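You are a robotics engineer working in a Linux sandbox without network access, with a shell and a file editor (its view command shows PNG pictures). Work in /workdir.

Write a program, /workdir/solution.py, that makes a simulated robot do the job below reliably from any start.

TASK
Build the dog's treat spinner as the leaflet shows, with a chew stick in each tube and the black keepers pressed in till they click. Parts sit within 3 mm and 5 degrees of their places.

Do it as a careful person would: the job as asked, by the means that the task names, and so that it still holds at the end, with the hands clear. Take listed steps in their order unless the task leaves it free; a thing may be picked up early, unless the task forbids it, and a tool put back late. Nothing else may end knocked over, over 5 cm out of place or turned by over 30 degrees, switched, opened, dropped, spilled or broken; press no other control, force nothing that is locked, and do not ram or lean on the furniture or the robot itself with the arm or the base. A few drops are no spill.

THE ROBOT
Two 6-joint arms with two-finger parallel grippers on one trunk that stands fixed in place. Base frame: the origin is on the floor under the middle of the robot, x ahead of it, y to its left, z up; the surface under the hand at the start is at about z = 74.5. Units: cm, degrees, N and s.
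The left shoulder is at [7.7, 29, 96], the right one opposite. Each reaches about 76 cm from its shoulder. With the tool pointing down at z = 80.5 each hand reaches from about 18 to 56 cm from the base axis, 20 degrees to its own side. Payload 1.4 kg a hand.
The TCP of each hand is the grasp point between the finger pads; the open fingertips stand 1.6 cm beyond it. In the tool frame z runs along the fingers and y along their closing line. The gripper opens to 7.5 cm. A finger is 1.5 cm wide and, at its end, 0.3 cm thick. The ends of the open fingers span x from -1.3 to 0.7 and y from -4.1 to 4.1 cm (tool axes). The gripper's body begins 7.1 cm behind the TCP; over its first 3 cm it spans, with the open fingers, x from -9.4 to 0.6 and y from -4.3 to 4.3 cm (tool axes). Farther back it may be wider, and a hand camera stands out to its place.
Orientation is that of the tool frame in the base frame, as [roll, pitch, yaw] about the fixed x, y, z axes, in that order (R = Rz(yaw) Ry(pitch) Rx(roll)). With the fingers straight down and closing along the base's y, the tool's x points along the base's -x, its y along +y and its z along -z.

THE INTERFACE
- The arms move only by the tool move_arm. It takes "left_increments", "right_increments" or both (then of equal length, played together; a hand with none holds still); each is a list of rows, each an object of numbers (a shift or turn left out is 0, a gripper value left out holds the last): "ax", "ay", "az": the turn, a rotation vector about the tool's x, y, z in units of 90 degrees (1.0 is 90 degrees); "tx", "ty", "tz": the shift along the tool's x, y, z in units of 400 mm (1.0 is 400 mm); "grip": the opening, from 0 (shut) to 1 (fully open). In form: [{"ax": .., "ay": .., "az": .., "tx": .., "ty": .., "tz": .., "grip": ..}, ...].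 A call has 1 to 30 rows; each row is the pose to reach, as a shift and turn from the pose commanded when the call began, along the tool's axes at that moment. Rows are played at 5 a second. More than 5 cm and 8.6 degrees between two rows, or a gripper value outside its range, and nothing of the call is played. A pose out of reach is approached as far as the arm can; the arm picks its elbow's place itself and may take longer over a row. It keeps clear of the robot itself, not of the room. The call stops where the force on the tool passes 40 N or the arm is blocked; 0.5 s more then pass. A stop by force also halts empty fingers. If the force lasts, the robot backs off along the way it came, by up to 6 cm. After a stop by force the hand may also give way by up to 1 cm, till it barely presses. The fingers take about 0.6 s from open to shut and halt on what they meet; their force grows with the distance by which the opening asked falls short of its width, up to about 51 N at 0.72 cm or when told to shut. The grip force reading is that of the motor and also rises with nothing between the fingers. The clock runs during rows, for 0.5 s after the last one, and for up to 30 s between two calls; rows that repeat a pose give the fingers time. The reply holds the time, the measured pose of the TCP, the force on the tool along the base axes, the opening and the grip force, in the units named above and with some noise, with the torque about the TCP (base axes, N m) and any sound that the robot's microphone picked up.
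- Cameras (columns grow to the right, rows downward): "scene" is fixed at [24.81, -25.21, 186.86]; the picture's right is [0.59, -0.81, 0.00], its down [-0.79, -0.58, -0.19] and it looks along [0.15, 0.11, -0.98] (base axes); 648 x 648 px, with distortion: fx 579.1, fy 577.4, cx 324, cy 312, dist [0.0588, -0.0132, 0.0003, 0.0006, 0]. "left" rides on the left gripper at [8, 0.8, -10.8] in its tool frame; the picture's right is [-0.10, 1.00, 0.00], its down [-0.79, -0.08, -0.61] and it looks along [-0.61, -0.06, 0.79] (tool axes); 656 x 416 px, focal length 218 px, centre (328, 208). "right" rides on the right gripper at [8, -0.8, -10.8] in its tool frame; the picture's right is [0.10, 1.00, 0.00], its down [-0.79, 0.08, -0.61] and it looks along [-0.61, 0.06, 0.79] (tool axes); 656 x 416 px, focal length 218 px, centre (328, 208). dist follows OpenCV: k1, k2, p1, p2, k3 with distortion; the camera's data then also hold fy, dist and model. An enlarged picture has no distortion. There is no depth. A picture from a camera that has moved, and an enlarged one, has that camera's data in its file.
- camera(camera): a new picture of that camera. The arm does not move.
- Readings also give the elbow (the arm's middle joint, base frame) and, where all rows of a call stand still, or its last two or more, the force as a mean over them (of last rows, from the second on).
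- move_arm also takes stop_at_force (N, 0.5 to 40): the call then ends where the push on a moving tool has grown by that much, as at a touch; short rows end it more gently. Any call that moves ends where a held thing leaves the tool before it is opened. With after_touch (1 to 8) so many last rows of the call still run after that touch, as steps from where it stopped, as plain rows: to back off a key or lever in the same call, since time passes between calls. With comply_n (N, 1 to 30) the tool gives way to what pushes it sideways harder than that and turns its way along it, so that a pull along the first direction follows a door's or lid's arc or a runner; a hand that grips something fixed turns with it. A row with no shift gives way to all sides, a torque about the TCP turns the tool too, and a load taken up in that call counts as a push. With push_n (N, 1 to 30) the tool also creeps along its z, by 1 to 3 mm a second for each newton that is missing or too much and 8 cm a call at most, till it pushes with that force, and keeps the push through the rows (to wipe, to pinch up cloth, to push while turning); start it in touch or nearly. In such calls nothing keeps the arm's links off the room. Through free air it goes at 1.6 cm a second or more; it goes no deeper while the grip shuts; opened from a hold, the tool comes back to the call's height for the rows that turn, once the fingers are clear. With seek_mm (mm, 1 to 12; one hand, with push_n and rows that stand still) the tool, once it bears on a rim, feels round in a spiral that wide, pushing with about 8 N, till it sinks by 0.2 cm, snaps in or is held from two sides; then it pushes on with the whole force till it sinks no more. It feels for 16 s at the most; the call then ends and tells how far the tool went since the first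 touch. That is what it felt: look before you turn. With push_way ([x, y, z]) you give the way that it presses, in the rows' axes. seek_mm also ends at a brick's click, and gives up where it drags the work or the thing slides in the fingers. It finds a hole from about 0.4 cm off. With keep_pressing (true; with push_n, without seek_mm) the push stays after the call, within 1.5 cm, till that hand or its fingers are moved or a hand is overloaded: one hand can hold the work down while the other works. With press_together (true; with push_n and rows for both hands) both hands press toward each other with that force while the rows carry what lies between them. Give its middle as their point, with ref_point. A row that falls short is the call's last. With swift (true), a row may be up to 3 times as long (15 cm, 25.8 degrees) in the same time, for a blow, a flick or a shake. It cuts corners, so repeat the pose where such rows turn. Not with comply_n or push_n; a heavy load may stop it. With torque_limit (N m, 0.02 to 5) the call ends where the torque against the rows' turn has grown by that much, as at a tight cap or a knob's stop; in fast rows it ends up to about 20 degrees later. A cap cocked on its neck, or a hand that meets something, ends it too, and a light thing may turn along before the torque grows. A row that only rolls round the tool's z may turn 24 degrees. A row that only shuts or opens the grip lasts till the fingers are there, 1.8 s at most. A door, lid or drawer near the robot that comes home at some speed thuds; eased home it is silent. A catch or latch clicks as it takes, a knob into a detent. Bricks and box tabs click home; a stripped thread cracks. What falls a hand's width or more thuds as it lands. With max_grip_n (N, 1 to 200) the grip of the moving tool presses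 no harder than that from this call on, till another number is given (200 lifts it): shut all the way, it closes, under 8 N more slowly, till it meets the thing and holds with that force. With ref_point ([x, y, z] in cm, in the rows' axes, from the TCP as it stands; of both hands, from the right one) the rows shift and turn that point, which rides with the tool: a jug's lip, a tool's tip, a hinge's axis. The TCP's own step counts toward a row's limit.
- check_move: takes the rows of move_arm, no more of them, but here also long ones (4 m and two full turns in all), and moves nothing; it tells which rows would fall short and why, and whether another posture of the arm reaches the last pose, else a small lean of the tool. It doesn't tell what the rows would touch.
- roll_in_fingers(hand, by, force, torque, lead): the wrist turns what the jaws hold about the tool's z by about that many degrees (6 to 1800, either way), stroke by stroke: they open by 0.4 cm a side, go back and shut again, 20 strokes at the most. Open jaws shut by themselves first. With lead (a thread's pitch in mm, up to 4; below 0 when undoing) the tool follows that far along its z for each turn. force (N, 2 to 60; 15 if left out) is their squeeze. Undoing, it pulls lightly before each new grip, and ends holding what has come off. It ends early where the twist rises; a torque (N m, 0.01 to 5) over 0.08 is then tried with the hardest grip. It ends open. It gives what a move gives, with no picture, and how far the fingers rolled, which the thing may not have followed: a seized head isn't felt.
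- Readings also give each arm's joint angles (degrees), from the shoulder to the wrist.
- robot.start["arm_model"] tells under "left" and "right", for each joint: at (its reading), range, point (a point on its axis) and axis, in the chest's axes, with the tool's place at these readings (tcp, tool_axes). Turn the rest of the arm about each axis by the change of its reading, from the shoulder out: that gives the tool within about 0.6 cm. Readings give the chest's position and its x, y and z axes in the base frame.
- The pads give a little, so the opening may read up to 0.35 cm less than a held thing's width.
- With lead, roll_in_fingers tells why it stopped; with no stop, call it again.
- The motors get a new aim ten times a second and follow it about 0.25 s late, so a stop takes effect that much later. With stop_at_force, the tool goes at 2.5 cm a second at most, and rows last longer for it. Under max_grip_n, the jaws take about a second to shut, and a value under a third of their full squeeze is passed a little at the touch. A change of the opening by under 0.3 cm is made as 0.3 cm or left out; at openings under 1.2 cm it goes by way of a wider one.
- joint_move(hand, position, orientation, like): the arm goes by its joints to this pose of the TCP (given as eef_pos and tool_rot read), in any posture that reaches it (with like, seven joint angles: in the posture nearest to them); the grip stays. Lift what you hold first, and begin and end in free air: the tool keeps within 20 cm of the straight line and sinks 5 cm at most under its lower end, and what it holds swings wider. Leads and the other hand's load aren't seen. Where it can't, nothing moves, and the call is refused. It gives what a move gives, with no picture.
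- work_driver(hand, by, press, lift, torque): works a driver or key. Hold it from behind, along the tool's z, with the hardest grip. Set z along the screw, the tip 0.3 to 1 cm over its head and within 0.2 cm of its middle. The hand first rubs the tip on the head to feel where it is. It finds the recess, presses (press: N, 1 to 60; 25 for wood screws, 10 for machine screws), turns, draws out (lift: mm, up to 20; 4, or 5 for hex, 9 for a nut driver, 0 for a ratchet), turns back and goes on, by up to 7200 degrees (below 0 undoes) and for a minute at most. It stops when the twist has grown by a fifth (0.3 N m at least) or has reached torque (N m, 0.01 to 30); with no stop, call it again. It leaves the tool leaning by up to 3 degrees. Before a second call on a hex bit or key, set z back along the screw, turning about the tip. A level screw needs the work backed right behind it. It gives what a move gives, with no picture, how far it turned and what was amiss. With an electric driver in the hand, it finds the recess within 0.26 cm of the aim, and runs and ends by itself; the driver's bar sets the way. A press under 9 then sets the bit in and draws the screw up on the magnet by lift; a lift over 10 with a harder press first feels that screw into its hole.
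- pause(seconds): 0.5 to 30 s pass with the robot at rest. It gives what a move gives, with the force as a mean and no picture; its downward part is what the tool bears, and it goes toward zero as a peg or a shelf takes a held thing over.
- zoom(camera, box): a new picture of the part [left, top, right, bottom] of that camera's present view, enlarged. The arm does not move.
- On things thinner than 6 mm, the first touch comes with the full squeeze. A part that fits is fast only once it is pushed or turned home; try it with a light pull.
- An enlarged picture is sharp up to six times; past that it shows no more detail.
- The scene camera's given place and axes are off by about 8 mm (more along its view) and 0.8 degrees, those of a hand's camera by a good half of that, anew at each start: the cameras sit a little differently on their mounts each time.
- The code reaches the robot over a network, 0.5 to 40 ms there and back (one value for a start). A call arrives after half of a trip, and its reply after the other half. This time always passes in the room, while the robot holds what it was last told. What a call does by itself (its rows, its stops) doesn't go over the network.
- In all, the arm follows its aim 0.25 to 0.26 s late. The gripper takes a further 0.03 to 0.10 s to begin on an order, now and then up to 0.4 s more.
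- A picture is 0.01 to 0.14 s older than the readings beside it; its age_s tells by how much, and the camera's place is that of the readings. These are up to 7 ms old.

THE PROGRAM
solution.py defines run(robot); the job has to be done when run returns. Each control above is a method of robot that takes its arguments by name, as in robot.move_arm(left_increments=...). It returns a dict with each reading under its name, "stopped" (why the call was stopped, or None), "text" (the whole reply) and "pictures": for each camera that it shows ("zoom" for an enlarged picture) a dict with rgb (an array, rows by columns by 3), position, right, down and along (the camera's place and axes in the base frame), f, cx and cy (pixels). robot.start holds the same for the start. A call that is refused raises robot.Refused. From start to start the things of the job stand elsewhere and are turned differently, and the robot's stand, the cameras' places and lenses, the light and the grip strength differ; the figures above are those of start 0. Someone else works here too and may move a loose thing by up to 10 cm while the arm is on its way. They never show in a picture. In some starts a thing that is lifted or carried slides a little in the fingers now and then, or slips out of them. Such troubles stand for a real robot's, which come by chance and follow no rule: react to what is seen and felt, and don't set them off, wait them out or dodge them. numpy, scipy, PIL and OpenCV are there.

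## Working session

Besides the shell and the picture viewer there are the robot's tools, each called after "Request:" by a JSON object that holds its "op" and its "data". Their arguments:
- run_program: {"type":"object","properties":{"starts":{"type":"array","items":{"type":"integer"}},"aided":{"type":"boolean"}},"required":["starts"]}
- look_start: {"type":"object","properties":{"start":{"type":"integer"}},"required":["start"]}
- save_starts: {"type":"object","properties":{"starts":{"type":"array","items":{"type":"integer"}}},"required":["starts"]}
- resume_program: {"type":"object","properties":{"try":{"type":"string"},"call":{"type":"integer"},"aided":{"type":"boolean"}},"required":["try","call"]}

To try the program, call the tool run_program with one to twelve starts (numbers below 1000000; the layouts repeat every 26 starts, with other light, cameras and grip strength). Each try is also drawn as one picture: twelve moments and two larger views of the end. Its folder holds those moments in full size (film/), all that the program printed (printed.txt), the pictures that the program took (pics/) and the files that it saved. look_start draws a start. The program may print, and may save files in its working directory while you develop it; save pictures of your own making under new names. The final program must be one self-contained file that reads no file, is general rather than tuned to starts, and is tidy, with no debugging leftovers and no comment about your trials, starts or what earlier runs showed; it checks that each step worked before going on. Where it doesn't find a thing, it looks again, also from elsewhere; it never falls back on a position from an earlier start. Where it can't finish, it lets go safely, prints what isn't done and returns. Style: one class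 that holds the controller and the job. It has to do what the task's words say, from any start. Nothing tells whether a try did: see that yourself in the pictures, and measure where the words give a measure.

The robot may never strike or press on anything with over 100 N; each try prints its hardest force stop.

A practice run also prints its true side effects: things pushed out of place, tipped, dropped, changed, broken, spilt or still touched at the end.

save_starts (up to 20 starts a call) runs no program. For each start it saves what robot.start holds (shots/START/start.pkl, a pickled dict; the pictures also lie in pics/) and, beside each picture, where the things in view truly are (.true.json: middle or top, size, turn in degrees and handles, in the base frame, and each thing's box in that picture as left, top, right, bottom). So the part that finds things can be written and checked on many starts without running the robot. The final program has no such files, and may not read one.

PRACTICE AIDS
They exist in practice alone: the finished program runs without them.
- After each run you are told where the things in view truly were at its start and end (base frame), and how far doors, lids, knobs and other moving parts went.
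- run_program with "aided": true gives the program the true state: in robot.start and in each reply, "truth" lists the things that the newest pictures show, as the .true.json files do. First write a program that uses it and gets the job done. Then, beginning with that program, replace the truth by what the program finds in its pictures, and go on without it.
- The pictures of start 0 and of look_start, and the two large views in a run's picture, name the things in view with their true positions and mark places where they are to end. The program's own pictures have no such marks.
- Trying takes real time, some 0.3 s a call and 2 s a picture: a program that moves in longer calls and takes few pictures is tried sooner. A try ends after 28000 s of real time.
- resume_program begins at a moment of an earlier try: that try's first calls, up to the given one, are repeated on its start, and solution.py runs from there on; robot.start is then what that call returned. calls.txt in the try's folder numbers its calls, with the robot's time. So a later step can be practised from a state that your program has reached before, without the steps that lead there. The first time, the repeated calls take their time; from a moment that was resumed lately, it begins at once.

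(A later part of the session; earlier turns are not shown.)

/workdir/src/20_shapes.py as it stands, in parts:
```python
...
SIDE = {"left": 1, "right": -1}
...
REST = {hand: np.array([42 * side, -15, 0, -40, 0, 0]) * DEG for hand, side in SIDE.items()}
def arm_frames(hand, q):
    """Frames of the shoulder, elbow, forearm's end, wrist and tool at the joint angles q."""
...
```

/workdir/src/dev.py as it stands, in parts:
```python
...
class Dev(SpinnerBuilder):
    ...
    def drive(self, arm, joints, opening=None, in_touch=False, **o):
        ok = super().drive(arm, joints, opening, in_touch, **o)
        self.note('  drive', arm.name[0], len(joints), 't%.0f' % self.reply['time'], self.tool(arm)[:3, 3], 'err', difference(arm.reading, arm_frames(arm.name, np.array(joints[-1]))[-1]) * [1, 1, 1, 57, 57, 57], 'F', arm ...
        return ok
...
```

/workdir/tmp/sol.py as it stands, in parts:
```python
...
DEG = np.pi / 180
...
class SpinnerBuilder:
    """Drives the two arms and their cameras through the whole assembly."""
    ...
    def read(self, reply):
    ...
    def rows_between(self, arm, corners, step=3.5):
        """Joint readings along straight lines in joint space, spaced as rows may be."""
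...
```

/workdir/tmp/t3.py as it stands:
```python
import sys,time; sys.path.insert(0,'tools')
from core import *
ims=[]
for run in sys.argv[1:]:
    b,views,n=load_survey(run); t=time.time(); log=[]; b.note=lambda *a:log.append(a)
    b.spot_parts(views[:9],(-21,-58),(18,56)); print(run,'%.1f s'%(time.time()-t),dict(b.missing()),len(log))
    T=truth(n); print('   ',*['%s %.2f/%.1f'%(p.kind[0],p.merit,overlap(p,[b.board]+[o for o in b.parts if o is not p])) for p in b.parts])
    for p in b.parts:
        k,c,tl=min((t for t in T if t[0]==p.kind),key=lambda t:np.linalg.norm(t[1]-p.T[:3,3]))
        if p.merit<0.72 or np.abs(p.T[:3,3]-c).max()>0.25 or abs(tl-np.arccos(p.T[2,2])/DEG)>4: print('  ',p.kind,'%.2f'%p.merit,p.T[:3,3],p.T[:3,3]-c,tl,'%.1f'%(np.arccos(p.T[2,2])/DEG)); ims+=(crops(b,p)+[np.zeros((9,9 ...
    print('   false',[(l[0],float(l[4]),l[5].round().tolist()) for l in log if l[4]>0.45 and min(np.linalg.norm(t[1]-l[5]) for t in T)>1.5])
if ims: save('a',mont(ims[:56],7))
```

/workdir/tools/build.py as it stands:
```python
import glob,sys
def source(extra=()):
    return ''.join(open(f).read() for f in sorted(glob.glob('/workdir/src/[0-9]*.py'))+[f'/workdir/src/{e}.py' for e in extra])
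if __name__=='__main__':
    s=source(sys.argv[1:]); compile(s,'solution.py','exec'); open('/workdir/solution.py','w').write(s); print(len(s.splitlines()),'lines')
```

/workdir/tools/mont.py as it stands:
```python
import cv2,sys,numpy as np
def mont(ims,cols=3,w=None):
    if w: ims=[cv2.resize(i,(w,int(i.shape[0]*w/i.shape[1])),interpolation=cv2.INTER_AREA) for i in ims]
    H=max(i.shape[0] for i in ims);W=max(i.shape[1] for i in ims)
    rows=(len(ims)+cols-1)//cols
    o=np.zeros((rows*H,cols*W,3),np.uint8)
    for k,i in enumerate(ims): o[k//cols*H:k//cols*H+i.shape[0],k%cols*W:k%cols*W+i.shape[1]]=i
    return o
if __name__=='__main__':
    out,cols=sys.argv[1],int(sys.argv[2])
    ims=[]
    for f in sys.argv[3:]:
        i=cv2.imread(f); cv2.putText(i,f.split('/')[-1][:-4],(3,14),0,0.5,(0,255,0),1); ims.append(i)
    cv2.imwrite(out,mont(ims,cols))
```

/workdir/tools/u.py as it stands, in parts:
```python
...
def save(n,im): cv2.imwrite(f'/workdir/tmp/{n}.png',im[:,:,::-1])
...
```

```bash
cd /workdir; wc runs/009_start0/log.txt; grep -v "  drive\|  grip" runs/009_start0/log.txt | tail -n +16 | grep -v " hold " | cut -c1-170 | sed 's/  */ /g'; tail -60 runs/009_start0/log.txt | grep -v "^ " | cut -c1-150 | sed 's/  */ /g' | head -48
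```

```text
  442 10191 52452 runs/009_start0/log.txt
33 tube red 0.72 [ -6. -47.4 0.8] 0.87 [ -6.03 -47.31 1.1 ] [-0.93 -0.36 0.02]
33 tube yellow 0.66 [ 3.2 -22.6 4.8] 0.92 [ 2.98 -22.72 4.94] [0. 0. 1.]
33 tube blue 0.71 [ 2. -31.4 4.8] 0.91 [ 1.99 -31.41 4.89] [ 0. -0. 1.]
33 keeper black 0.71 [-12. 20.2 2.4] 0.44 [-12.24 20.29 2.14] [-0.46 0. 0.89]
33 keeper black 0.7 [-14.8 12.6 1.6] 0.51 [-14.94 12.66 1.32] [0.05 0.59 0.8 ]
33 keeper black 0.69 [-15.2 13. 0.8] 0.54 [-15.11 12.79 0.92] [-0.01 -1. -0. ]
33 keeper black 0.65 [-18. 42.2 0. ] 0.32 [-17.91 41.57 -0.52] [-0.29 0.11 0.95]
33 keeper black 0.65 [-12.4 19.8 2.4] 0.49 [-12.47 21.16 1.87] [-0.03 -0.97 0.26]
33 keeper black 0.65 [-18. 42.6 0. ] 0.36 [-17.94 41.94 -0.35] [0.1 0.66 0.74]
33 keeper black 0.59 [ 6.8 19.4 0.8] 0.51 [ 6.61 19.21 1.78] [ 0.05 1. -0.05]
33 keeper black 0.58 [ 6.4 19.8 0.8] 0.24 [ 6.53 19.66 1.42] [-0.39 -0.04 0.92]
33 keeper black 0.53 [-4. 17.8 0.8] 0.11 [-4.01 18. 0.34] [-0.26 0.28 0.92]
33 keeper black 0.53 [ 4.4 -14.6 0. ] 0.19 [ 4.33 -14.45 0.34] [-0.12 0.28 0.95]
33 keeper black 0.53 [-12.4 -24.6 0. ] 0.23 [-12.21 -24.23 1.14] [-0.08 0.79 0.61]
33 keeper black 0.52 [-12.8 18.2 0. ] 0.09 [-12.65 18.66 0.43] [-0.47 -0.24 0.85]
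33 keeper black 0.52 [-4. 18.2 1.6] 0.0 [-3.92 18.35 0.77] [-0.27 0.96 -0.05]
33 stick brown 0.72 [-12.4 -35. 4.8] 0.9 [-12.36 -34.96 4.93] [ 0.03 -0.01 1. ]
33 stick brown 0.69 [-12.4 -21. 4.8] 0.96 [-12.51 -21.04 4.8 ] [ 0. -0.01 1. ]
33 stick brown 0.64 [-12.4 -28.2 4.8] 0.94 [-12.55 -28.05 4.9 ] [-0.01 -0.01 1. ]
33 PLAN post 3 right 4.0 1.8 [ 3.41 16.29 6.17] z [ 0.86 0.12 -0.5 ] x [-0.49 -0.07 -0.87] [[0. 0. 0.]]
36 track post 0.79 [ 0.05 0.01 0.02 0.07 -0.36 0.15]
47 put True [ 0. -9.3 6.8] [0. 0. 1.]
67 in [ 0.23 -0.04 0.06 0.27 -0.47 -0.17]
72 track post 0.92 [-0.2 0.11 -0.04 -0.38 -0.07 -0.91]
72 rests [ 0.09 -0.05 0.01 -0.17 -0.45 -1.27]
72 PLAN post 2 left 5.8 4.0 [ 0.75 28.92 0.79] z [ 0.02 -0.18 -0.98] x [-0.07 -0.98 0.17] [[0. 0.4 5.4]]
76 track post 0.94 [-0.01 -0.02 0.1 0.4 0.38 -0.01]
85 put True [ 0. -3.1 6.8] [0. 0. 1.]
106 in [-0.11 -0.17 1.44 0.2 -1.12 -1.74]
111 track post 0.32 [ 0.13 0.3 -0. -0.07 0.78 -0.29]
111 track post 0.82 [ 0.16 0.39 -1.56 0.6 0.7 1.62]
111 rests [ 0.02 0.08 0.09 0.49 -0.45 -0.63]
111 PLAN post 1 left 8.6 4.0 [-16.39 27.5 1.44] z [ 0.46 -0.01 -0.89] x [-0.89 -0.01 -0.46] [[0. 0.4 0. ]]
114 track post 0.82 [-0.03 -0.02 0.03 0.3 -0.07 0.18]
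122 put False [-5.5 7.5 3.1] [-0.87 -0.5 0. ]
141 in [-0.09 -0.02 0.22 -0. 0.29 0.06]
146 track post 0.87 [ 0. 0.01 -0.04 0.3 -0.68 0.24]
146 rests [-0.15 -0.02 0.07 0.32 -0.34 0.31]
146 PLAN post 1 left 4.2 4.0 [-5.65 7.48 3.17] z [ 0.56 0.33 -0.76] x [0.66 0.38 0.65] [[0. 0.4 0. ]]
150 track post 0.91 [ 0.02 -0.01 -0.03 -0.14 -0.2 0.01]
158 put True [0. 3.1 6.8] [0. 0. 1.]
179 in [ 0.22 -0.21 1.59 0.75 0.24 -0.44]
184 track post 0.4 [-0.22 0.26 -0. -0.07 -0.1 0.03]
184 track post 0.9 [-0.23 0.26 -1.81 -0.79 -0.12 -0.1 ]
184 rests [ 0.03 0.07 0.01 -0.28 0.1 -0.63]
184 PLAN post 0 left 4.9 4.0 [ 3.05 39.9 0.87] z [ 0.61 -0.48 -0.64] x [-0.5 0.39 -0.77] [[0. 0.4 0. ]]
187 track post 0.92 [ 0.01 -0.1 -0.02 0. -0.01 -0. ]
195 put True [0. 9.3 6.8] [0. 0. 1.]
205 in [ 0.01 -0.18 1.49 -2.02 0.69 -0.01]
210 track post 0.36 [-0.14 0.04 -0. 1.4 1.61 -0.96]
210 track post 0.27 [ 0. 0.04 0.13 -0.21 2.31 -1.82]
210 rests [ 0.05 -0.15 1.74 -3. 0.5 0.02]
210 PLAN tube 2 right 4.3 3.8 [ 1.99 -31.41 4.89] z [ 0.34 -0.37 -0.86] x [-0.59 0.63 -0.5 ] [[0. 0. 3.]]
214 track tube 0.82 [ 0.13 -0.1 -0.11 -0.48 -0.35 0.04]
224 put True [ 0. -6.2 9.3] [0. 0. 1.]
245 in [ 0.02 0.25 0.19 1.05 -0.11 -0.05]
250 track tube 0.44 [-0.01 -0.22 0.01 -0.06 0.48 0.68]
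250 track tube 0.7 [-0.02 -0.44 -0.28 -2.74 0.7 0.32]
250 rests [ 0.01 -0.15 -0.02 -1.63 0.3 0.26]
250 PLAN tube 1 right 4.3 3.8 [ 2.98 -22.72 4.94] z [ 0.39 0.31 -0.86] x [-0.68 -0.54 -0.5 ] [[0. 0. 3.]]
253 track tube 0.88 [ 0.02 -0.29 -0.04 0.38 -0.38 0.19]
261 put True [0. 0. 9.3] [0. 0. 1.]
283 in [-0.02 0.12 0.18 1.2 0.33 0.13]
288 track tube 0.74 [ 0.01 -0.23 -0.03 -0.12 -0.11 -2.25]
288 rests [ 0.01 -0.01 0.16 1.34 -0.03 -2.04]
288 PLAN tube 0 right 9.0 3.8 [ -6.03 -47.31 1.1 ] z [ 0.44 0.23 -0.87] x [0.07 0.95 0.3 ] [[0. 0. 3.]]
292 track tube 0.86 [ 0.13 -0.04 0.06 -0.36 0.29 -0.4 ]
300 put False [ 3.5 -28. 4.75] [0. 0. 1.]
311 in [-0.11 -0.05 0.22 -0.15 0.2 0.13]
316 track tube 0.89 [-0.07 0.04 -0.12 -0.68 -0.89 -1.29]
316 rests [-0.22 0.01 0.08 -0.77 -0.65 -1.27]
316 PLAN tube 0 right 4.5 3.8 [ 3.28 -27.99 4.83] z [ 0.65 -0.02 -0.76] x [-0.76 0.01 -0.65] [[0. 0. 4.]]
319 track tube 0.85 [ 0.15 -0.16 -0.04 0.75 -0.56 0.4 ]
328 put True [0. 6.2 9.3] [0. 0. 1.]
345 in [ 0.01 0.3 0.11 0.01 -0.15 0.04]
350 track tube 0.02 [ 0.04 -0.28 -0.01 -0.47 -0.3 0.62]
350 track tube 0.09 [ 0.04 -0.38 -0.18 -1.35 -0.09 2.31]
350 rests [ 0.02 0.38 0.15 0.02 -0.22 0.09]
350 PLAN keeper 3 right 5.3 4.0 [-15.11 12.79 0.92] z [ 0.14 -0.22 -0.96] x [ 0.54 -0.8 0.26] [[ 0. -0.25 0.5 ]]
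353 track keeper 0.92 [-0.04 -0. -0. 0.61 -0.08 -0.38]
361 put True [ 0. -9.3 13.2] [0. 0. 1.]
372 in [ 0.07 0.24 0.17 0.71 0.27 -0.11]
377 track keeper 0.92 [-0.07 -0.19 0.04 -0.24 -0.11 -0.16]
377 rests [ 0.01 0.17 0.19 0.68 0.18 -0.44]
377 PLAN keeper 2 left 9.5 4.0 [ 6.62 19.21 1.78] z [ 0.2 -0.58 -0.79] x [-0.32 0.73 -0.61] [[0. 0.25 0.5 ]]
381 track keeper 0.04 [-0.07 0.12 -0.02 -0.06 -0.17 -0.67]
381 track keeper 0.92 [ 0.19 0.55 -0.88 3.01 -1.18 -0.36]
391 put False [-14.5 8. 0.9] [-0.87 0.5 0. ]
412 in [ 0.13 -0.05 0.21 -0.03 -0.15 -0.09]
417 track keeper 0.14 [-0.03 0. -0. 0.01 0.01 -0.11]
417 track keeper 0.9 [-0.06 0.02 -0.32 0.16 0.33 -0.2 ]
417 rests [ 0.13 -0. -0.09 0.11 0.2 -0.34]
417 PLAN keeper 2 right 5.1 4.0 [-14.37 8. 0.81] z [ 0.49 -0.29 -0.82] x [ 0.71 -0.41 0.57] [[0. 0.5 0.8]]
422 track keeper 0.89 [-0.05 0.01 0.01 0.07 0.03 0.25]
433 put True [ 0. -3.1 13.2] [0. 0. 1.]
454 in [ 0.08 0.15 0.26 -0.07 -0.02 0.04]
459 track keeper 0.17 [-0.02 -0.11 -0.07 -0.13 -0.61 0.08]
459 track keeper 0.67 [-0.07 -0.3 -0.17 1.25 0.28 1.92]
459 rests [ 0.03 -0.09 0.2 1.29 0.05 1.99]
459 Traceback (most recent call last):
 File "solution.py", line 1375, in run
 plan = min([p for p in plans if p], key=lambda p: p.cost); T = plan.part.T @ plan.grasp
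ValueError: min() iterable argument is empty

401 drive l 2 t431 [-15.51 8.62 2.43] err [ 0.02 0.02 -0.06 -0.16 0.25 0.25] F [-0.8 -0.2 -0.8] left joints allow a turn about the tool's z 
402 drive l 2 t432 [-15.6 8.56 2.44] err [-0.06 -0.04 -0.05 -0.17 0.26 0.16] F [ 0.7 -0.2 -0.4] left joints allow a turn about the tool's z 
404 hold 0.88 0.87 [-0.02 -0.01 0.03 0.03 -0.11 0.08]
405 drive l 2 t433 [-15.53 8.57 2.51] err [ 0.03 -0.04 0.01 0.07 -0.1 -0.17] F [-0.1 -0.9 -0.6] left joints allow a turn about the tool's z 
406 drive l 2 t434 [-15.67 8.62 2.45] err [-0.12 0.01 -0.06 0.18 -0.04 -0.21] F [-0.8 -0.2 -0.8] left joints allow a turn about the tool's z 
407 drive l 2 t435 [-15.61 8.62 2.47] err [-0.05 0.01 -0.04 -0.01 -0.15 0.24] F [ 1.2 -0.2 -0.1] left joints allow a turn about the tool's z 
409 hold 0.86 0.87 [-0.01 0. 0.01 0.02 -0.1 0.01]
410 drive l 3 t436 [-15.42 8.62 2.2 ] err [ 0.15 0.01 0.08 0.07 -0.04 0.22] F [-0.6 0.6 0.4] left joints allow a turn about the tool's z 
412 hold 0.86 0.85 [-0.01 -0.01 0.01 0.13 0.02 0.13]
412 in [ 0.13 -0.05 0.21 -0.03 -0.15 -0.09]
413 drive l 2 t437 [-15.38 8.61 2.26] err [ 0.07 0.03 0.02 -0.01 0.01 -0.05] F [-0.2 0. -0.1] left joints allow a turn about the tool's z 
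414 grip 6.0 6.01 0.1 F [-1.1 1.1 -0.9] left joints allow a turn about the tool's z of: [130.0, -100.0]
415 drive l 4 t440 [-15.34 8.65 5.78] err [ 0.13 0.08 0.01 0.05 -0.03 0.01] F [ 0.3 -0.3 -0.9] left joints allow a turn about the tool's z 
417 track keeper 0.14 [-0.03 0. -0. 0.01 0.01 -0.11]
417 track keeper 0.9 [-0.06 0.02 -0.32 0.16 0.33 -0.2 ]
417 rests [ 0.13 -0. -0.09 0.11 0.2 -0.34]
417 PLAN keeper 2 right 5.1 4.0 [-14.37 8. 0.81] z [ 0.49 -0.29 -0.82] x [ 0.71 -0.41 0.57] [[0. 0.5 0.8]]
418 drive l 23 t445 [-19.03 60.52 40.8 ] err [-0. -0.08 0.09 -0.11 0.04 0.02] F [ 0.5 -0.4 -0.2] left joints allow a turn about the tool's z
420 drive r 31 t452 [-15.3 8.67 5.89] err [ 0.25 -0.02 0.26 0.41 -0.18 -0.2 ] F [0.4 0.8 0.8] right joints allow a turn about the tool's z o
422 track keeper 0.89 [-0.05 0.01 0.01 0.07 0.03 0.25]
423 grip 6.0 6.0 0.0 F [-1.3 -0.9 -0.5] right joints allow a turn about the tool's z of: [210.0, -30.0]
424 drive r 2 t454 [-15.49 8.6 5.47] err [ 0.13 -0.1 -0.2 -0.19 0. -0.05] F [-0.5 1. -1.1] right joints allow a turn about the tool's z
425 drive r 2 t455 [-15.53 8.8 5.68] err [ 0.08 0.1 0.02 -0.03 -0.08 0.16] F [ 0. 0. -0.5] right joints allow a turn about the tool's z
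426 drive r 2 t456 [-15.68 8.65 5.59] err [-0.07 -0.05 -0.07 0.06 0.22 -0.19] F [ 0. 0.3 -0.9] right joints allow a turn about the tool's z
427 drive r 4 t458 [-15.75 8.76 2.39] err [-0.12 0.06 0.22 -0.11 0.21 -0.2 ] F [-1.5 -0.9 -0.2] right joints allow a turn about the tool's z
428 drive r 2 t459 [-15.66 8.71 2.06] err [-0.04 0.02 -0.1 0.31 0. 0.28] F [ 0.4 0.9 -0.2] right joints allow a turn about the tool's z
429 drive r 2 t460 [-15.53 8.71 2.16] err [ 0.08 0.01 0. 0.03 -0.18 -0.13] F [ 0.2 1.6 -1.5] right joints allow a turn about the tool's z
430 grip 0 3.9 51.3 F [-0.6 0.5 0.2] right joints allow a turn about the tool's z of: [210.0, -30.0]
431 drive r 4 t463 [-15.61 8.8 5.61] err [ 0.02 0.09 -0.07 -0.17 -0.05 0.01] F [-0.4 -0.6 -0.7] right joints allow a turn about the tool's z
433 hold 0.96 0.85 [-0.03 0. -0.1 0.28 0.76 0.08]
433 put True [ 0. -3.1 13.2] [0. 0. 1.]
434 drive r 23 t468 [ 0.15 -4.68 18. ] err [ 0.12 -0.11 0.23 0.07 -0.35 -0.13] F [-2.2 -0.2 -0.7] right joints allow a turn about the tool's z o
436 hold 0.9 0.89 [-0. 0. 0.03 0.1 0.25 -0.13]
437 drive r 3 t470 [-0.05 -4.35 15.78] err [-0.07 0.04 -0.07 -0.08 -0.22 -0.09] F [ 0.3 -0.9 0.2] right joints allow a turn about the tool's z of
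438 drive r 2 t471 [-0. -4.4 15.77] err [-0.02 0.01 -0.11 0.12 0.02 0.27] F [-2.4 0.7 -0.7] right joints allow a turn about the tool's z of
439 drive r 2 t472 [ 0.05 -4.36 15.74] err [ 0.03 0.04 -0.14 0.13 0.07 -0.24] F [ 1.6 0.1 -0.1] right joints allow a turn about the tool's z of
441 hold 0.89 0.67 [ 0. -0. 0. 0.07 -0.02 -0.09]
442 drive r 2 t473 [ 0.1 -4.47 16.05] err [ 0.08 -0.07 0.17 0.1 0.01 0.1 ] F [ 2.4 -1.4 -0.4] right joints allow a turn about the tool's z of
443 drive r 2 t474 [-0.04 -4.33 15.7 ] err [-0.06 0.07 -0.19 0.1 0.16 0.16] F [ 1.5 -0.2 0.8] right joints allow a turn about the tool's z of
444 drive r 2 t474 [ 0.01 -4.4 16.01] err [-0.01 -0. 0.12 -0.19 -0.07 0.13] F [ 4.2 -0.2 -0.5] right joints allow a turn about the tool's z of
446 hold 0.9 0.83 [-0.01 0.01 0.01 -0.02 0.19 0.15]
447 drive r 2 t476 [-0.04 -4.5 15.76] err [-0.05 -0.08 -0.12 -0.28 -0.08 -0.11] F [ 2.3 0.4 -0.2] right joints allow a turn about the tool's z of
448 drive r 2 t476 [ 0.02 -4.49 15.87] err [ 0.01 -0.07 -0.01 0.12 -0.07 -0.11] F [-0.3 0.6 -0.3] right joints allow a turn about the tool's z of
449 drive r 2 t477 [ 0.02 -4.49 15.87] err [ 0.01 -0.07 -0.01 0.12 -0.07 -0.1 ] F [ 0.1 0.5 -0.7] right joints allow a turn about the tool's z of
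451 hold 0.89 0.79 [-0.01 -0. 0.02 0.01 0.2 0. ]
452 drive r 6 t479 [ 0.09 -4.36 14.68] err [ 0.07 0.09 0.21 -0.06 -0.11 0.03] F [-1.3 -0.3 0.1] right joints allow a turn about the tool's z of
454 hold 0.9 0.0 [ 0. -0. 0. 0. 0. 0.]
454 hold 0.9 0.0 [ 0. -0. 0. 0. 0. 0.]
```

View /workdir/runs/009_start0/film.png

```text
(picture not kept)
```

```bash
cd /workdir; awk '($1>=86 && $1<=110) || ($1>=172&&$1<=182) || ($1>=198&&$1<=208)' runs/009_start0/log.txt | sed 's/\(left\|right\) joints allow.*\]//; s/  */ /g' | cut -c1-150; sed -n '100,106p' runs/009_start0/calls.txt | cut -c1-400; python3 tmp/t3.py 009_start0
```

```text
86 drive l 29 t115 [-0.04 -1.6 16.26] err [-0.12 0.13 0.39 -0.23 0.1 -0.14] F [ 0.1 -0.1 -0.4] 
88 hold 0.86 0.92 [-0.01 -0. 0.04 -0.37 0.4 0.02]
89 drive l 3 t116 [-0.03 -1.67 14.39] err [-0.03 -0. -0.07 0.35 0.18 0.13] F [-0.7 -0.4 -0.4] 
90 drive l 2 t117 [ 0.04 -1.74 14.38] err [ 0.03 -0.07 -0.07 0.1 0.16 -0. ] F [-1.7 1.2 -1. ] 
91 drive l 2 t118 [-0.12 -1.72 14.27] err [-0.13 -0.05 -0.18 -0.03 0.08 -0.22] F [ 1.3 0.4 -0.9] 
93 hold 0.9 0.92 [-0. 0. 0. -0.35 -0.07 -0.09]
94 drive l 2 t119 [-0.01 -1.63 14.49] err [-0.03 0.04 0.04 0.11 -0.12 0.02] F [ 1.4 -1. -1.5] 
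95 drive l 2 t120 [ 0.03 -1.67 14.54] err [ 0.02 -0. 0.09 0.09 -0.15 0.01] F [-1.6 0.5 -0.5] 
96 drive l 2 t121 [ 0.02 -1.63 14.48] err [ 0. 0.05 0.03 -0. -0.05 -0.19] F [-0.9 0.1 0.2] 
98 hold 0.9 0.88 [-0. 0. -0.03 0.13 0.46 0.15]
99 drive l 2 t122 [-0.01 -1.65 14.37] err [-0.03 0.01 -0.07 0.02 0.18 -0.08] F [-1.4 0.8 -0.6] 
100 drive l 2 t123 [-0.09 -1.65 14.29] err [-0.1 0. -0.14 0.17 -0.01 -0. ] F [-1.5 -0.5 -0.4] 
101 drive l 2 t124 [-0.02 -1.63 14.42] err [-0.04 0.03 -0.01 0.15 -0.05 -0.12] F [ 0.1 0. -2.4] 
103 hold 0.9 0.92 [ 0. 0. 0. -0.28 -0.18 -0.13]
104 drive l 9 t126 [-0.15 -1.94 13.62] err [-0.17 -0.22 1.44 -1.73 -1.25 -1.62] F [-2.2 1.3 5.8] 
106 hold 0.85 0.92 [ 0.08 -0.03 -0.3 0.17 2.49 -0.29]
106 in [-0.11 -0.17 1.44 0.2 -1.12 -1.74]
107 drive l 3 t128 [-0.19 -2.03 14.07] err [-0.03 -0.1 0.21 -0.29 -0.04 -0.51] F [ 1.7 0.4 -0.4] 
108 grip 6.0 6.01 0.1 F [ 2. -0.7 -1.6] 
109 drive l 4 t130 [-0.14 -1.97 17.54] err [ 0.04 -0.01 0.18 -0.38 -0.19 -0.43] F [-1. -0.7 -1.2] 
172 drive l 2 t190 [-0.04 4.38 9.26] err [-0.02 0.01 -0.05 0.07 0.15 -0.06] F [ 0.4 -0.3 -1.4] 
173 drive l 2 t191 [-0.02 4.43 9.34] err [-0. 0.06 0.04 0.06 0.15 0.04] F [-0.7 -0.4 -1.1] 
174 drive l 2 t192 [-0.04 4.37 9.26] err [-0.03 -0. -0.04 0.24 -0.15 0.05] F [ 1.3 -0.5 -1.7] 
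176 hold 0.94 0.77 [-0.01 -0. 0. -0.04 0.37 0.04]
177 drive l 9 t194 [0.08 4.04 8.51] err [ 0.08 -0.31 1.54 -2.44 0.45 -0.6 ] F [-0.2 4.9 11.4] 
179 hold 0.95 0.89 [ 0.11 -0.01 -0.1 -0.01 3.68 0.04]
179 in [ 0.22 -0.21 1.59 0.75 0.24 -0.44]
180 drive l 3 t195 [0.27 4.08 9.07] err [ 0.05 0.03 0.24 -0.25 -0.02 -0.09] F [ 1.3 -0.1 0.9] 
181 grip 6.0 6.02 0.0 F [-0.4 1. 0.4] 
182 drive l 4 t198 [ 0.25 4.01 12.31] err [ 0.05 -0.02 -0. -0.46 -0.27 -0.17] F [ 0.1 -0.7 -0.9] 
198 hold 0.96 0.89 [ 0.01 -0.01 -0.01 0.44 -0.14 -0.26]
199 drive l 3 t217 [ 0.01 10.37 9.41] err [ 0.01 0.05 0.03 0.21 -0.06 0.23] F [-3.3 0.8 0.3] 
200 drive l 2 t218 [ 0.02 10.32 9.38] err [ 0.02 -0. -0.01 -0.03 0.1 -0.21] F [ 0.6 0. -0.1] 
202 hold 0.96 0.81 [ 0. -0. -0. -0.03 -0.06 0.06]
203 drive l 9 t220 [-0.13 10.12 8.53] err [-0.12 -0.17 1.47 -3.4 0.86 -0.43] F [-1.5 5.7 10.1] 
205 hold 0.93 0.66 [ 0.09 0. 0.1 0.16 -1.78 -0.11]
205 in [ 0.01 -0.18 1.49 -2.02 0.69 -0.01]
206 drive l 2 t222 [ 0.06 10.35 9.04] err [ 0.04 0.05 0.25 -0.97 -0.21 0.05] F [1.5 3.3 2.3] 
207 grip 6.0 6.02 0.0 F [-1.4 0.7 0.5] 
208 drive l 4 t224 [-0.01 10.15 12.23] err [-0. -0.13 -0.03 -0.77 0.13 -0.02] F [ 0.9 0.1 -0.7] 
100 123.2 s move_arm
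101 124.1 s move_arm
102 124.1 s zoom
103 124.2 s zoom
104 126.5 s move_arm
105 126.6 s zoom
106 126.6 s zoom
009_start0 17.4 s {} 35
    p 0.85/-0.3 p 0.77/-0.2 p 0.77/-0.2 p 0.69/-0.4 t 0.87/-1.0 t 0.92/-0.5 t 0.91/-0.5 k 0.64/-0.3 k 0.56/-0.2 k 0.54/-0.3 k 0.53/-1.0 s 0.90/-0.3 s 0.96/-0.1 s 0.94/-0.2
   post 0.69 [-16.39  27.5    1.44] [0.01 0.   0.04] 108 107.3
   keeper 0.64 [-17.84  42.41   0.29] [-0.04  0.01 -0.11] 70 68.8
   keeper 0.56 [-12.17  20.24   2.14] [ 0.33 -0.46  0.84] 0 5.4
   keeper 0.54 [-15.11  12.79   0.92] [-0.01 -0.01  0.02] 90 90.3
   keeper 0.53 [ 6.62 19.21  1.78] [-0.18 -0.49  0.88] 90 92.5
   false [('post', 0.48, [-21.0, -48.0, 0.0])]
```

```bash
cd /workdir; ls runs/009_start0/pics | wc -l; ls runs/009_start0/pics | sed -n '1,12p'; cat > tools/pics.py <<'E'
import sys,glob,cv2,re
sys.path.insert(0,'/workdir/tools')
from mont import mont
def picfile(run,call):
    z=[int(l.split()[0]) for l in open(f'/workdir/runs/{run}/calls.txt') if 'zoom' in l and l.split()[0].isdigit()]
    f=sorted(glob.glob(f'/workdir/runs/{run}/pics/*zoom*.png'),key=lambda s:int(s.split('/')[-1].split('_')[0]))
    return f[z.index(call)]
if __name__=='__main__':
    ims=[]
    for c in sys.argv[2:]:
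        i=cv2.imread(picfile(sys.argv[1],int(c))); cv2.putText(i,c,(3,18),0,0.6,(0,255,0),2); ims.append(i)
    cv2.imwrite('/workdir/tmp/a.png',mont(ims,3,520))
E
python3 tools/pics.py 009_start0 64 67 103 176 179 202 205 210 350
```

```text
404
000_left.json
000_left.png
000_right.json
000_right.png
000_scene.json
000_scene.png
004_zoom.json
004_zoom.png
007_zoom.json
007_zoom.png
008_zoom.json
008_zoom.png
```

View /workdir/tmp/a.png

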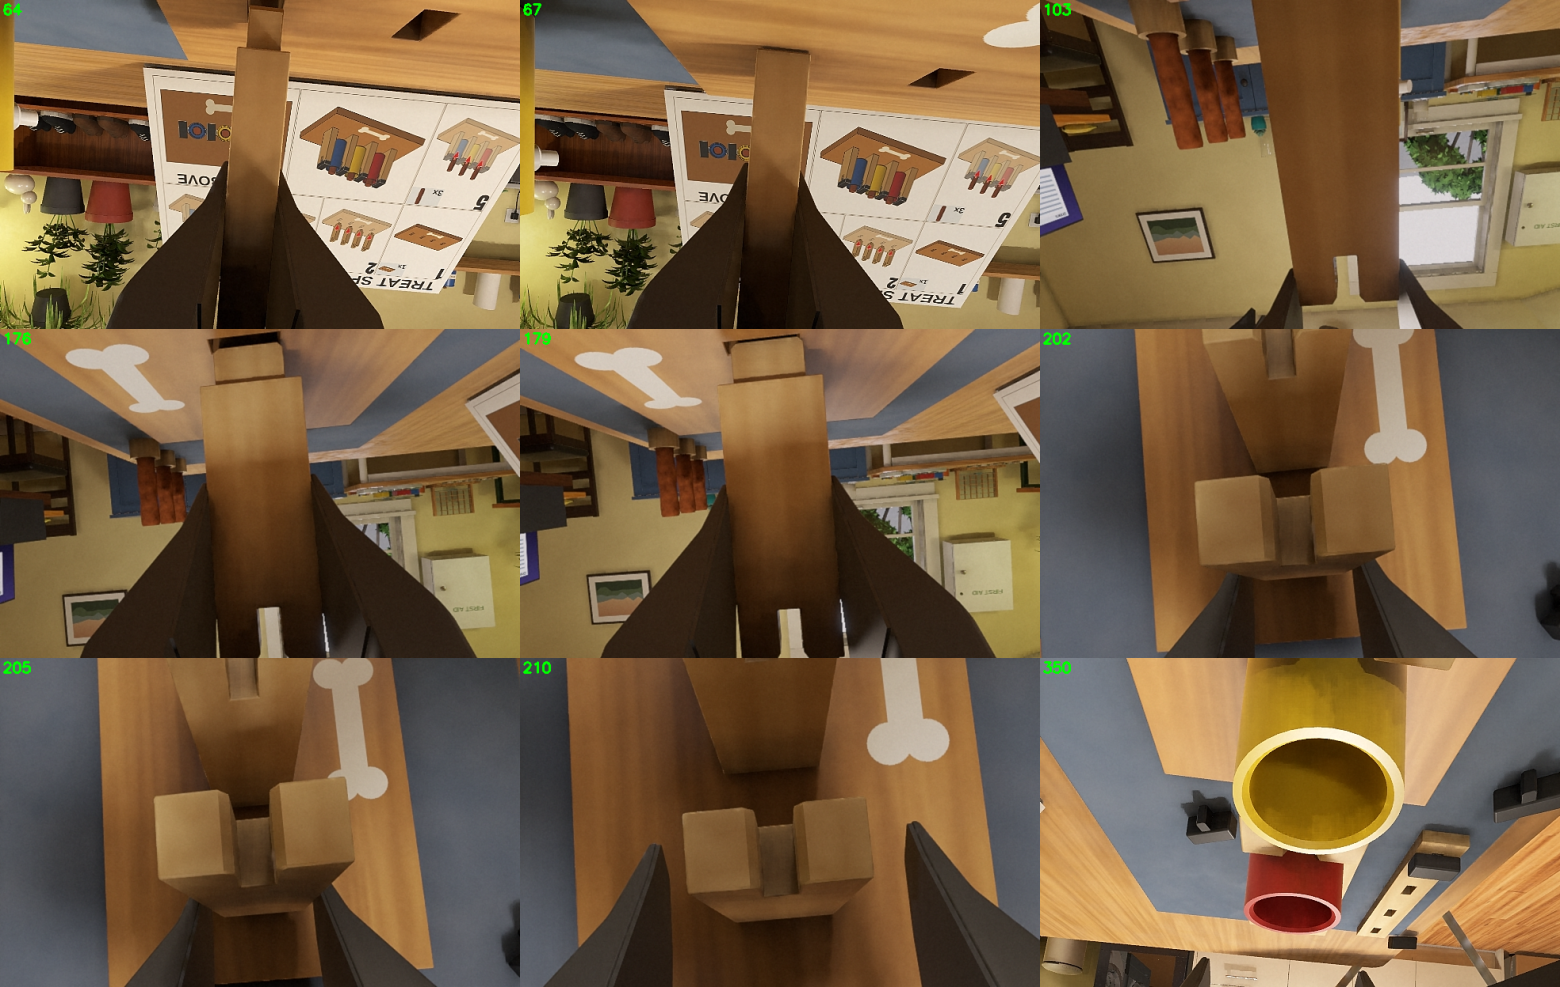

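```bash
cd /workdir; cp src/dev.py src/dev_full.py; cat > src/exp1.py <<'E'
import pickle
def run(robot):
    b = SpinnerBuilder(robot); rng = np.random.default_rng(1); log = []
    for arm, q0 in zip(b.arms, ([-30, 35, 10, -70, 25, 40], [25, 45, -10, -75, -10, -30])):
        q0 = np.array(q0) * DEG
        def go(tag, J, **o):
            b.drive(arm, J, in_touch=True, **o); log.append((arm.name, tag, J[-1], arm.q.copy(), arm.force.copy(), b.reply['stopped']))
        go('far', b.rows_between(arm, [arm.q, q0]))
        for k in range(3): go('zero', [q0] * 2)
        for k in range(2):
            b.read(robot.pause(seconds=1)); log.append((arm.name, 'pause', q0, arm.q.copy(), arm.force.copy(), None))
        for s in list(range(1, 9)) + list(range(7, -9, -1)) + list(range(-7, 1)): go('ramp', [q0 + s * 0.08 * DEG] * 2)
        for k in range(40): go('rand', [q0 + rng.normal(size=6) * 0.25 * DEG] * 2)
        for k in range(15):
            t = q0 + rng.normal(size=6) * 0.25 * DEG
            go('dith', [t + a * DEG for a in (0.8, -0.6, 0.45, -0.33, 0.24, -0.16, 0.1, -0.05, 0)])
        for k in range(15):
            t = q0 + rng.normal(size=6) * 0.25 * DEG
            go('above', [t + a * DEG * np.array([1, -1, -1, -1, 1, 1]) for a in (1, 1, 0.6, 0.3, 0.1, 0)])
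        for k in range(10):
            go('big', list(np.linspace(log[-1][2], q0 + rng.normal(size=6) * 2 * DEG, 6)))
        b.drive(arm, b.rows_between(arm, [arm.q, REST[arm.name]]))
    pickle.dump(log, open('log.pkl', 'wb')); print(b.reply['text'])
E
python3 tools/build.py exp1
```

```text
1357 lines
```

Request:
{"op": "run_program", "data": {"starts": [2,19], "aided": true}}

```text
start 2: the program ran to its end; ended at 320 s after 238 calls; force stops 0; side effects: none; picture: runs/010_start2/film.png
truly, at the start (base frame, cm): forked post middle [44.7, 38.4, 76.9], turned 0.0 degrees; forked post middle [64.6, 41.4, 76.2], turned -73.0 degrees; forked post middle [49.1, 44.6, 75.9], turned -90.0 degrees; forked post middle [55.5, 19.5, 77.1], turned -89.0 degrees; treat tube middle [64.5, -28.8, 80.0], turned 15.0 degrees; chew stick middle [48.2, -18.5, 80.1], turned -90.0 degrees; treat tube middle [54.1, -22.6, 80.0], turned 3.0 degrees; chew stick middle [48.2, -25.5, 80.1], turned -90.0 degrees; treat tube middle [55.5, -36.5, 80.0], turned -149.0 degrees; chew stick middle [48.2, -32.5, 80.1], turned -90.0 degrees; axle keeper middle [49.3, 15.8, 76.2], turned 7.0 degrees; axle keeper middle [43.4, 34.6, 76.2], turned 180.0 degrees; axle keeper middle [43.8, 10.2, 76.2], turned -174.0 degrees; axle keeper middle [66.9, 27.3, 76.2], turned -20.0 degrees; tea towel middle [35.0, 80.2, 88.2], its own corners [[18.3, 91.5, 88.0], [18.5, 91.1, 88.2], [19.2, 91.2, 88.3], [19.6, 91.2, 88.6]], 27% lying open; ironing board middle [25.0, 80.0, 43.9], turned 0.0 degrees
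truly, at the end (base frame, cm): forked post middle [44.7, 38.4, 76.9], turned 0.0 degrees; forked post middle [64.6, 41.4, 76.2], turned -73.0 degrees; forked post middle [49.1, 44.6, 75.9], turned -90.0 degrees; forked post middle [55.5, 19.5, 77.1], turned -89.0 degrees; treat tube middle [64.5, -28.8, 80.0], turned 15.0 degrees; chew stick middle [48.2, -18.5, 80.1], turned -90.0 degrees; treat tube middle [54.1, -22.6, 80.0], turned 3.0 degrees; chew stick middle [48.2, -25.5, 80.1], turned -90.0 degrees; treat tube middle [55.5, -36.5, 80.0], turned -149.0 degrees; chew stick middle [48.2, -32.5, 80.1], turned -90.0 degrees; axle keeper middle [49.3, 15.8, 76.2], turned 7.0 degrees; axle keeper middle [43.4, 34.6, 76.2], turned 180.0 degrees; axle keeper middle [43.8, 10.2, 76.2], turned -174.0 degrees; axle keeper middle [66.9, 27.3, 76.2], turned -20.0 degrees; tea towel middle [35.0, 80.2, 88.2], its own corners [[18.3, 91.5, 88.0], [18.5, 91.1, 88.2], [19.2, 91.2, 88.3], [19.6, 91.2, 88.6]], 27% lying open
time: 319.6
left_eef_pos: [31.6, 53.08, 116.47]
left_tool_rot: [179.7, 55.1, -137.9]
left_force: [-0.2, 0.2, -0.3]
left_torque: [0.0, -0.02, 0.04]
left_gripper_width: 7.5
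left_grasp_force: 0.1
left_joint angles: [-41.8, -14.8, 0.0, 89.4, 50.3, 90.6, 0.2]
left_elbow: [2.49, 26.81, 121.51]
right_eef_pos: [31.79, -52.81, 116.59]
right_tool_rot: [-179.3, 55.2, 138.5]
right_force: [0.0, 0.4, -0.2]
right_torque: [0.02, -0.04, 0.03]
right_gripper_width: 7.5
right_grasp_force: 0.0
right_joint angles: [-41.1, -14.9, 0.0, 89.2, 50.4, 91.0, 0.2]
right_elbow: [2.41, -26.9, 121.49]
right joints allow a turn about the tool's z of: [120.0, -120.0]
chest position: [-0.01, -0.02, 96.0]
chest axes: [[1.0, 0.0, 0.0], [0.0, 1.0, 0.0], [0.0, 0.0, 1.0]]

start 19: the program ran to its end; ended at 319 s after 238 calls; force stops 0; side effects: none; picture: runs/010_start19/film.png
truly, at the start (base frame, cm): forked post middle [44.7, 39.4, 76.1], turned -90.0 degrees; forked post middle [44.6, 6.0, 76.2], turned -23.0 degrees; forked post middle [62.8, 33.1, 76.2], turned 67.0 degrees; forked post middle [56.4, 36.6, 77.8], turned -80.0 degrees; treat tube middle [59.7, -41.8, 80.0], turned 12.0 degrees; chew stick middle [48.2, -23.5, 80.1], turned -90.0 degrees; treat tube middle [46.1, -15.3, 80.0], turned -161.0 degrees; chew stick middle [48.2, -30.5, 80.1], turned -90.0 degrees; treat tube middle [54.6, -33.5, 80.0], turned -126.0 degrees; chew stick middle [48.2, -37.5, 80.1], turned -90.0 degrees; axle keeper middle [43.4, 32.3, 76.2], turned 179.0 degrees; axle keeper middle [66.4, 27.1, 76.2], turned 84.0 degrees; axle keeper middle [47.2, -0.6, 76.2], turned -99.0 degrees; axle keeper middle [43.0, 18.5, 76.0], turned 180.0 degrees; spinner work board middle [60.7, -2.5, 75.9], turned -90.0 degrees; spinner base middle [60.7, -2.5, 76.4], turned -90.0 degrees
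truly, at the end (base frame, cm): forked post middle [44.7, 39.4, 76.1], turned -90.0 degrees; forked post middle [44.6, 6.0, 76.2], turned -23.0 degrees; forked post middle [62.8, 33.1, 76.2], turned 67.0 degrees; forked post middle [56.4, 36.6, 77.8], turned -80.0 degrees; treat tube middle [59.7, -41.8, 80.0], turned 12.0 degrees; chew stick middle [48.2, -23.5, 80.1], turned -90.0 degrees; treat tube middle [46.1, -15.3, 80.0], turned -161.0 degrees; chew stick middle [48.2, -30.5, 80.1], turned -90.0 degrees; treat tube middle [54.6, -33.5, 80.0], turned -126.0 degrees; chew stick middle [48.2, -37.5, 80.1], turned -90.0 degrees; axle keeper middle [43.4, 32.3, 76.2], turned 179.0 degrees; axle keeper middle [66.4, 27.1, 76.2], turned 84.0 degrees; axle keeper middle [47.2, -0.6, 76.2], turned -99.0 degrees; axle keeper middle [43.0, 18.5, 76.0], turned 180.0 degrees; tea towel middle [35.0, 75.2, 88.2], its own corners [[18.3, 86.5, 88.0], [18.5, 86.1, 88.2], [19.2, 86.2, 88.3], [19.6, 86.2, 88.6]], 27% lying open; ironing board middle [25.0, 75.0, 43.9], turned 0.0 degrees
time: 319.1
left_eef_pos: [31.19, 52.84, 116.37]
left_tool_rot: [179.3, 55.2, -138.1]
left_force: [-0.1, -0.2, 0.2]
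left_torque: [0.03, -0.01, -0.01]
left_gripper_width: 7.49
left_grasp_force: 0.1
left_joint angles: [-41.9, -15.9, 0.0, 90.5, 50.2, 90.7, 0.0]
left_elbow: [2.11, 26.49, 121.41]
right_eef_pos: [31.66, -53.1, 116.41]
right_tool_rot: [-179.5, 55.2, 138.3]
right_force: [0.4, -0.2, -0.2]
right_torque: [0.01, -0.02, 0.0]
right_gripper_width: 7.49
right_grasp_force: 0.1
right_joint angles: [-41.8, -14.9, 0.0, 89.6, 50.0, 90.4, -0.1]
right_elbow: [2.38, -26.8, 121.49]
right joints allow a turn about the tool's z of: [120.0, -120.0]
chest position: [-0.0, 0.01, 96.03]
chest axes: [[1.0, 0.0, 0.0], [0.0, 1.0, 0.0], [0.0, 0.0, 1.0]]
```

```bash
cd /workdir; cat > tmp/t6.py <<'E'
import sys,time; sys.path.insert(0,'tools')
from core import *
ims=[]
for run in ['010_start2','010_start19']:
  log=pickle.load(open(f'runs/{run}/log.pkl','rb'))
  for h in SIDE:
    L=[l for l in log if l[0]==h]; C=np.array([l[2] for l in L]); Q=np.array([l[3] for l in L]); tag=np.array([l[1] for l in L])
    P=arm_frames(h,Q)[-1][:,:3,3]-arm_frames(h,C)[-1][:,:3,3]
    print(run,h,'mean',(Q-C).mean(0)/DEG)
    for t in ['ramp','rand','dith','above','big']: print('  ',t,((Q-C)[tag==t]).std(0)/DEG,P[tag==t].std(0))
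    if h=='left' or run.endswith('19'):
      for j in range(6):
        im=np.full((170,560,3),255,np.uint8); f=lambda A:np.int32(np.c_[np.arange(len(A))*5+5,85-(A[:,j]-C[0,j])/DEG*75])
        cv2.polylines(im,[f(C)],False,(255,0,0)); cv2.polylines(im,[f(Q)],False,(0,0,255)); ims.append(im)
save('a',mont([ims[k*6+j] for j in range(6) for k in range(3)],3))
E
python3 tmp/t6.py
```

```text
010_start2 left mean [ 0.   -0.02  0.02  0.01 -0.08  0.05]
   ramp [0.08 0.12 0.26 0.28 0.17 0.13] [0.05 0.04 0.06]
   rand [0.08 0.13 0.23 0.25 0.16 0.17] [0.05 0.04 0.07]
   dith [0.06 0.08 0.14 0.18 0.06 0.09] [0.03 0.05 0.05]
   above [0.06 0.09 0.14 0.13 0.18 0.08] [0.05 0.03 0.03]
   big [0.05 0.13 0.16 0.22 0.15 0.17] [0.04 0.05 0.07]
010_start2 right mean [ 0.04 -0.01  0.02  0.03  0.06  0.02]
   ramp [0.06 0.1  0.25 0.25 0.1  0.12] [0.05 0.05 0.08]
   rand [0.07 0.16 0.25 0.25 0.19 0.15] [0.05 0.05 0.1 ]
   dith [0.04 0.1  0.27 0.25 0.07 0.1 ] [0.04 0.03 0.05]
   above [0.06 0.06 0.17 0.19 0.12 0.11] [0.03 0.04 0.04]
   big [0.05 0.18 0.26 0.34 0.17 0.14] [0.03 0.05 0.1 ]
010_start19 left mean [ 0.    0.01 -0.04  0.05 -0.04  0.07]
   ramp [0.08 0.12 0.31 0.36 0.17 0.14] [0.05 0.06 0.08]
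   rand [0.08 0.11 0.2  0.2  0.17 0.16] [0.05 0.05 0.08]
   dith [0.05 0.11 0.2  0.2  0.08 0.1 ] [0.04 0.04 0.05]
   above [0.06 0.07 0.12 0.14 0.1  0.08] [0.04 0.05 0.05]
   big [0.08 0.11 0.23 0.27 0.25 0.22] [0.08 0.06 0.11]
010_start19 right mean [-0.05 -0.07 -0.05  0.08  0.09  0.06]
   ramp [0.07 0.21 0.35 0.3  0.09 0.11] [0.07 0.05 0.11]
   rand [0.08 0.18 0.31 0.25 0.18 0.14] [0.06 0.06 0.11]
   dith [0.06 0.15 0.3  0.26 0.11 0.12] [0.06 0.04 0.1 ]
   above [0.05 0.12 0.3  0.21 0.15 0.06] [0.06 0.06 0.07]
   big [0.06 0.16 0.29 0.36 0.1  0.18] [0.05 0.06 0.11]
```

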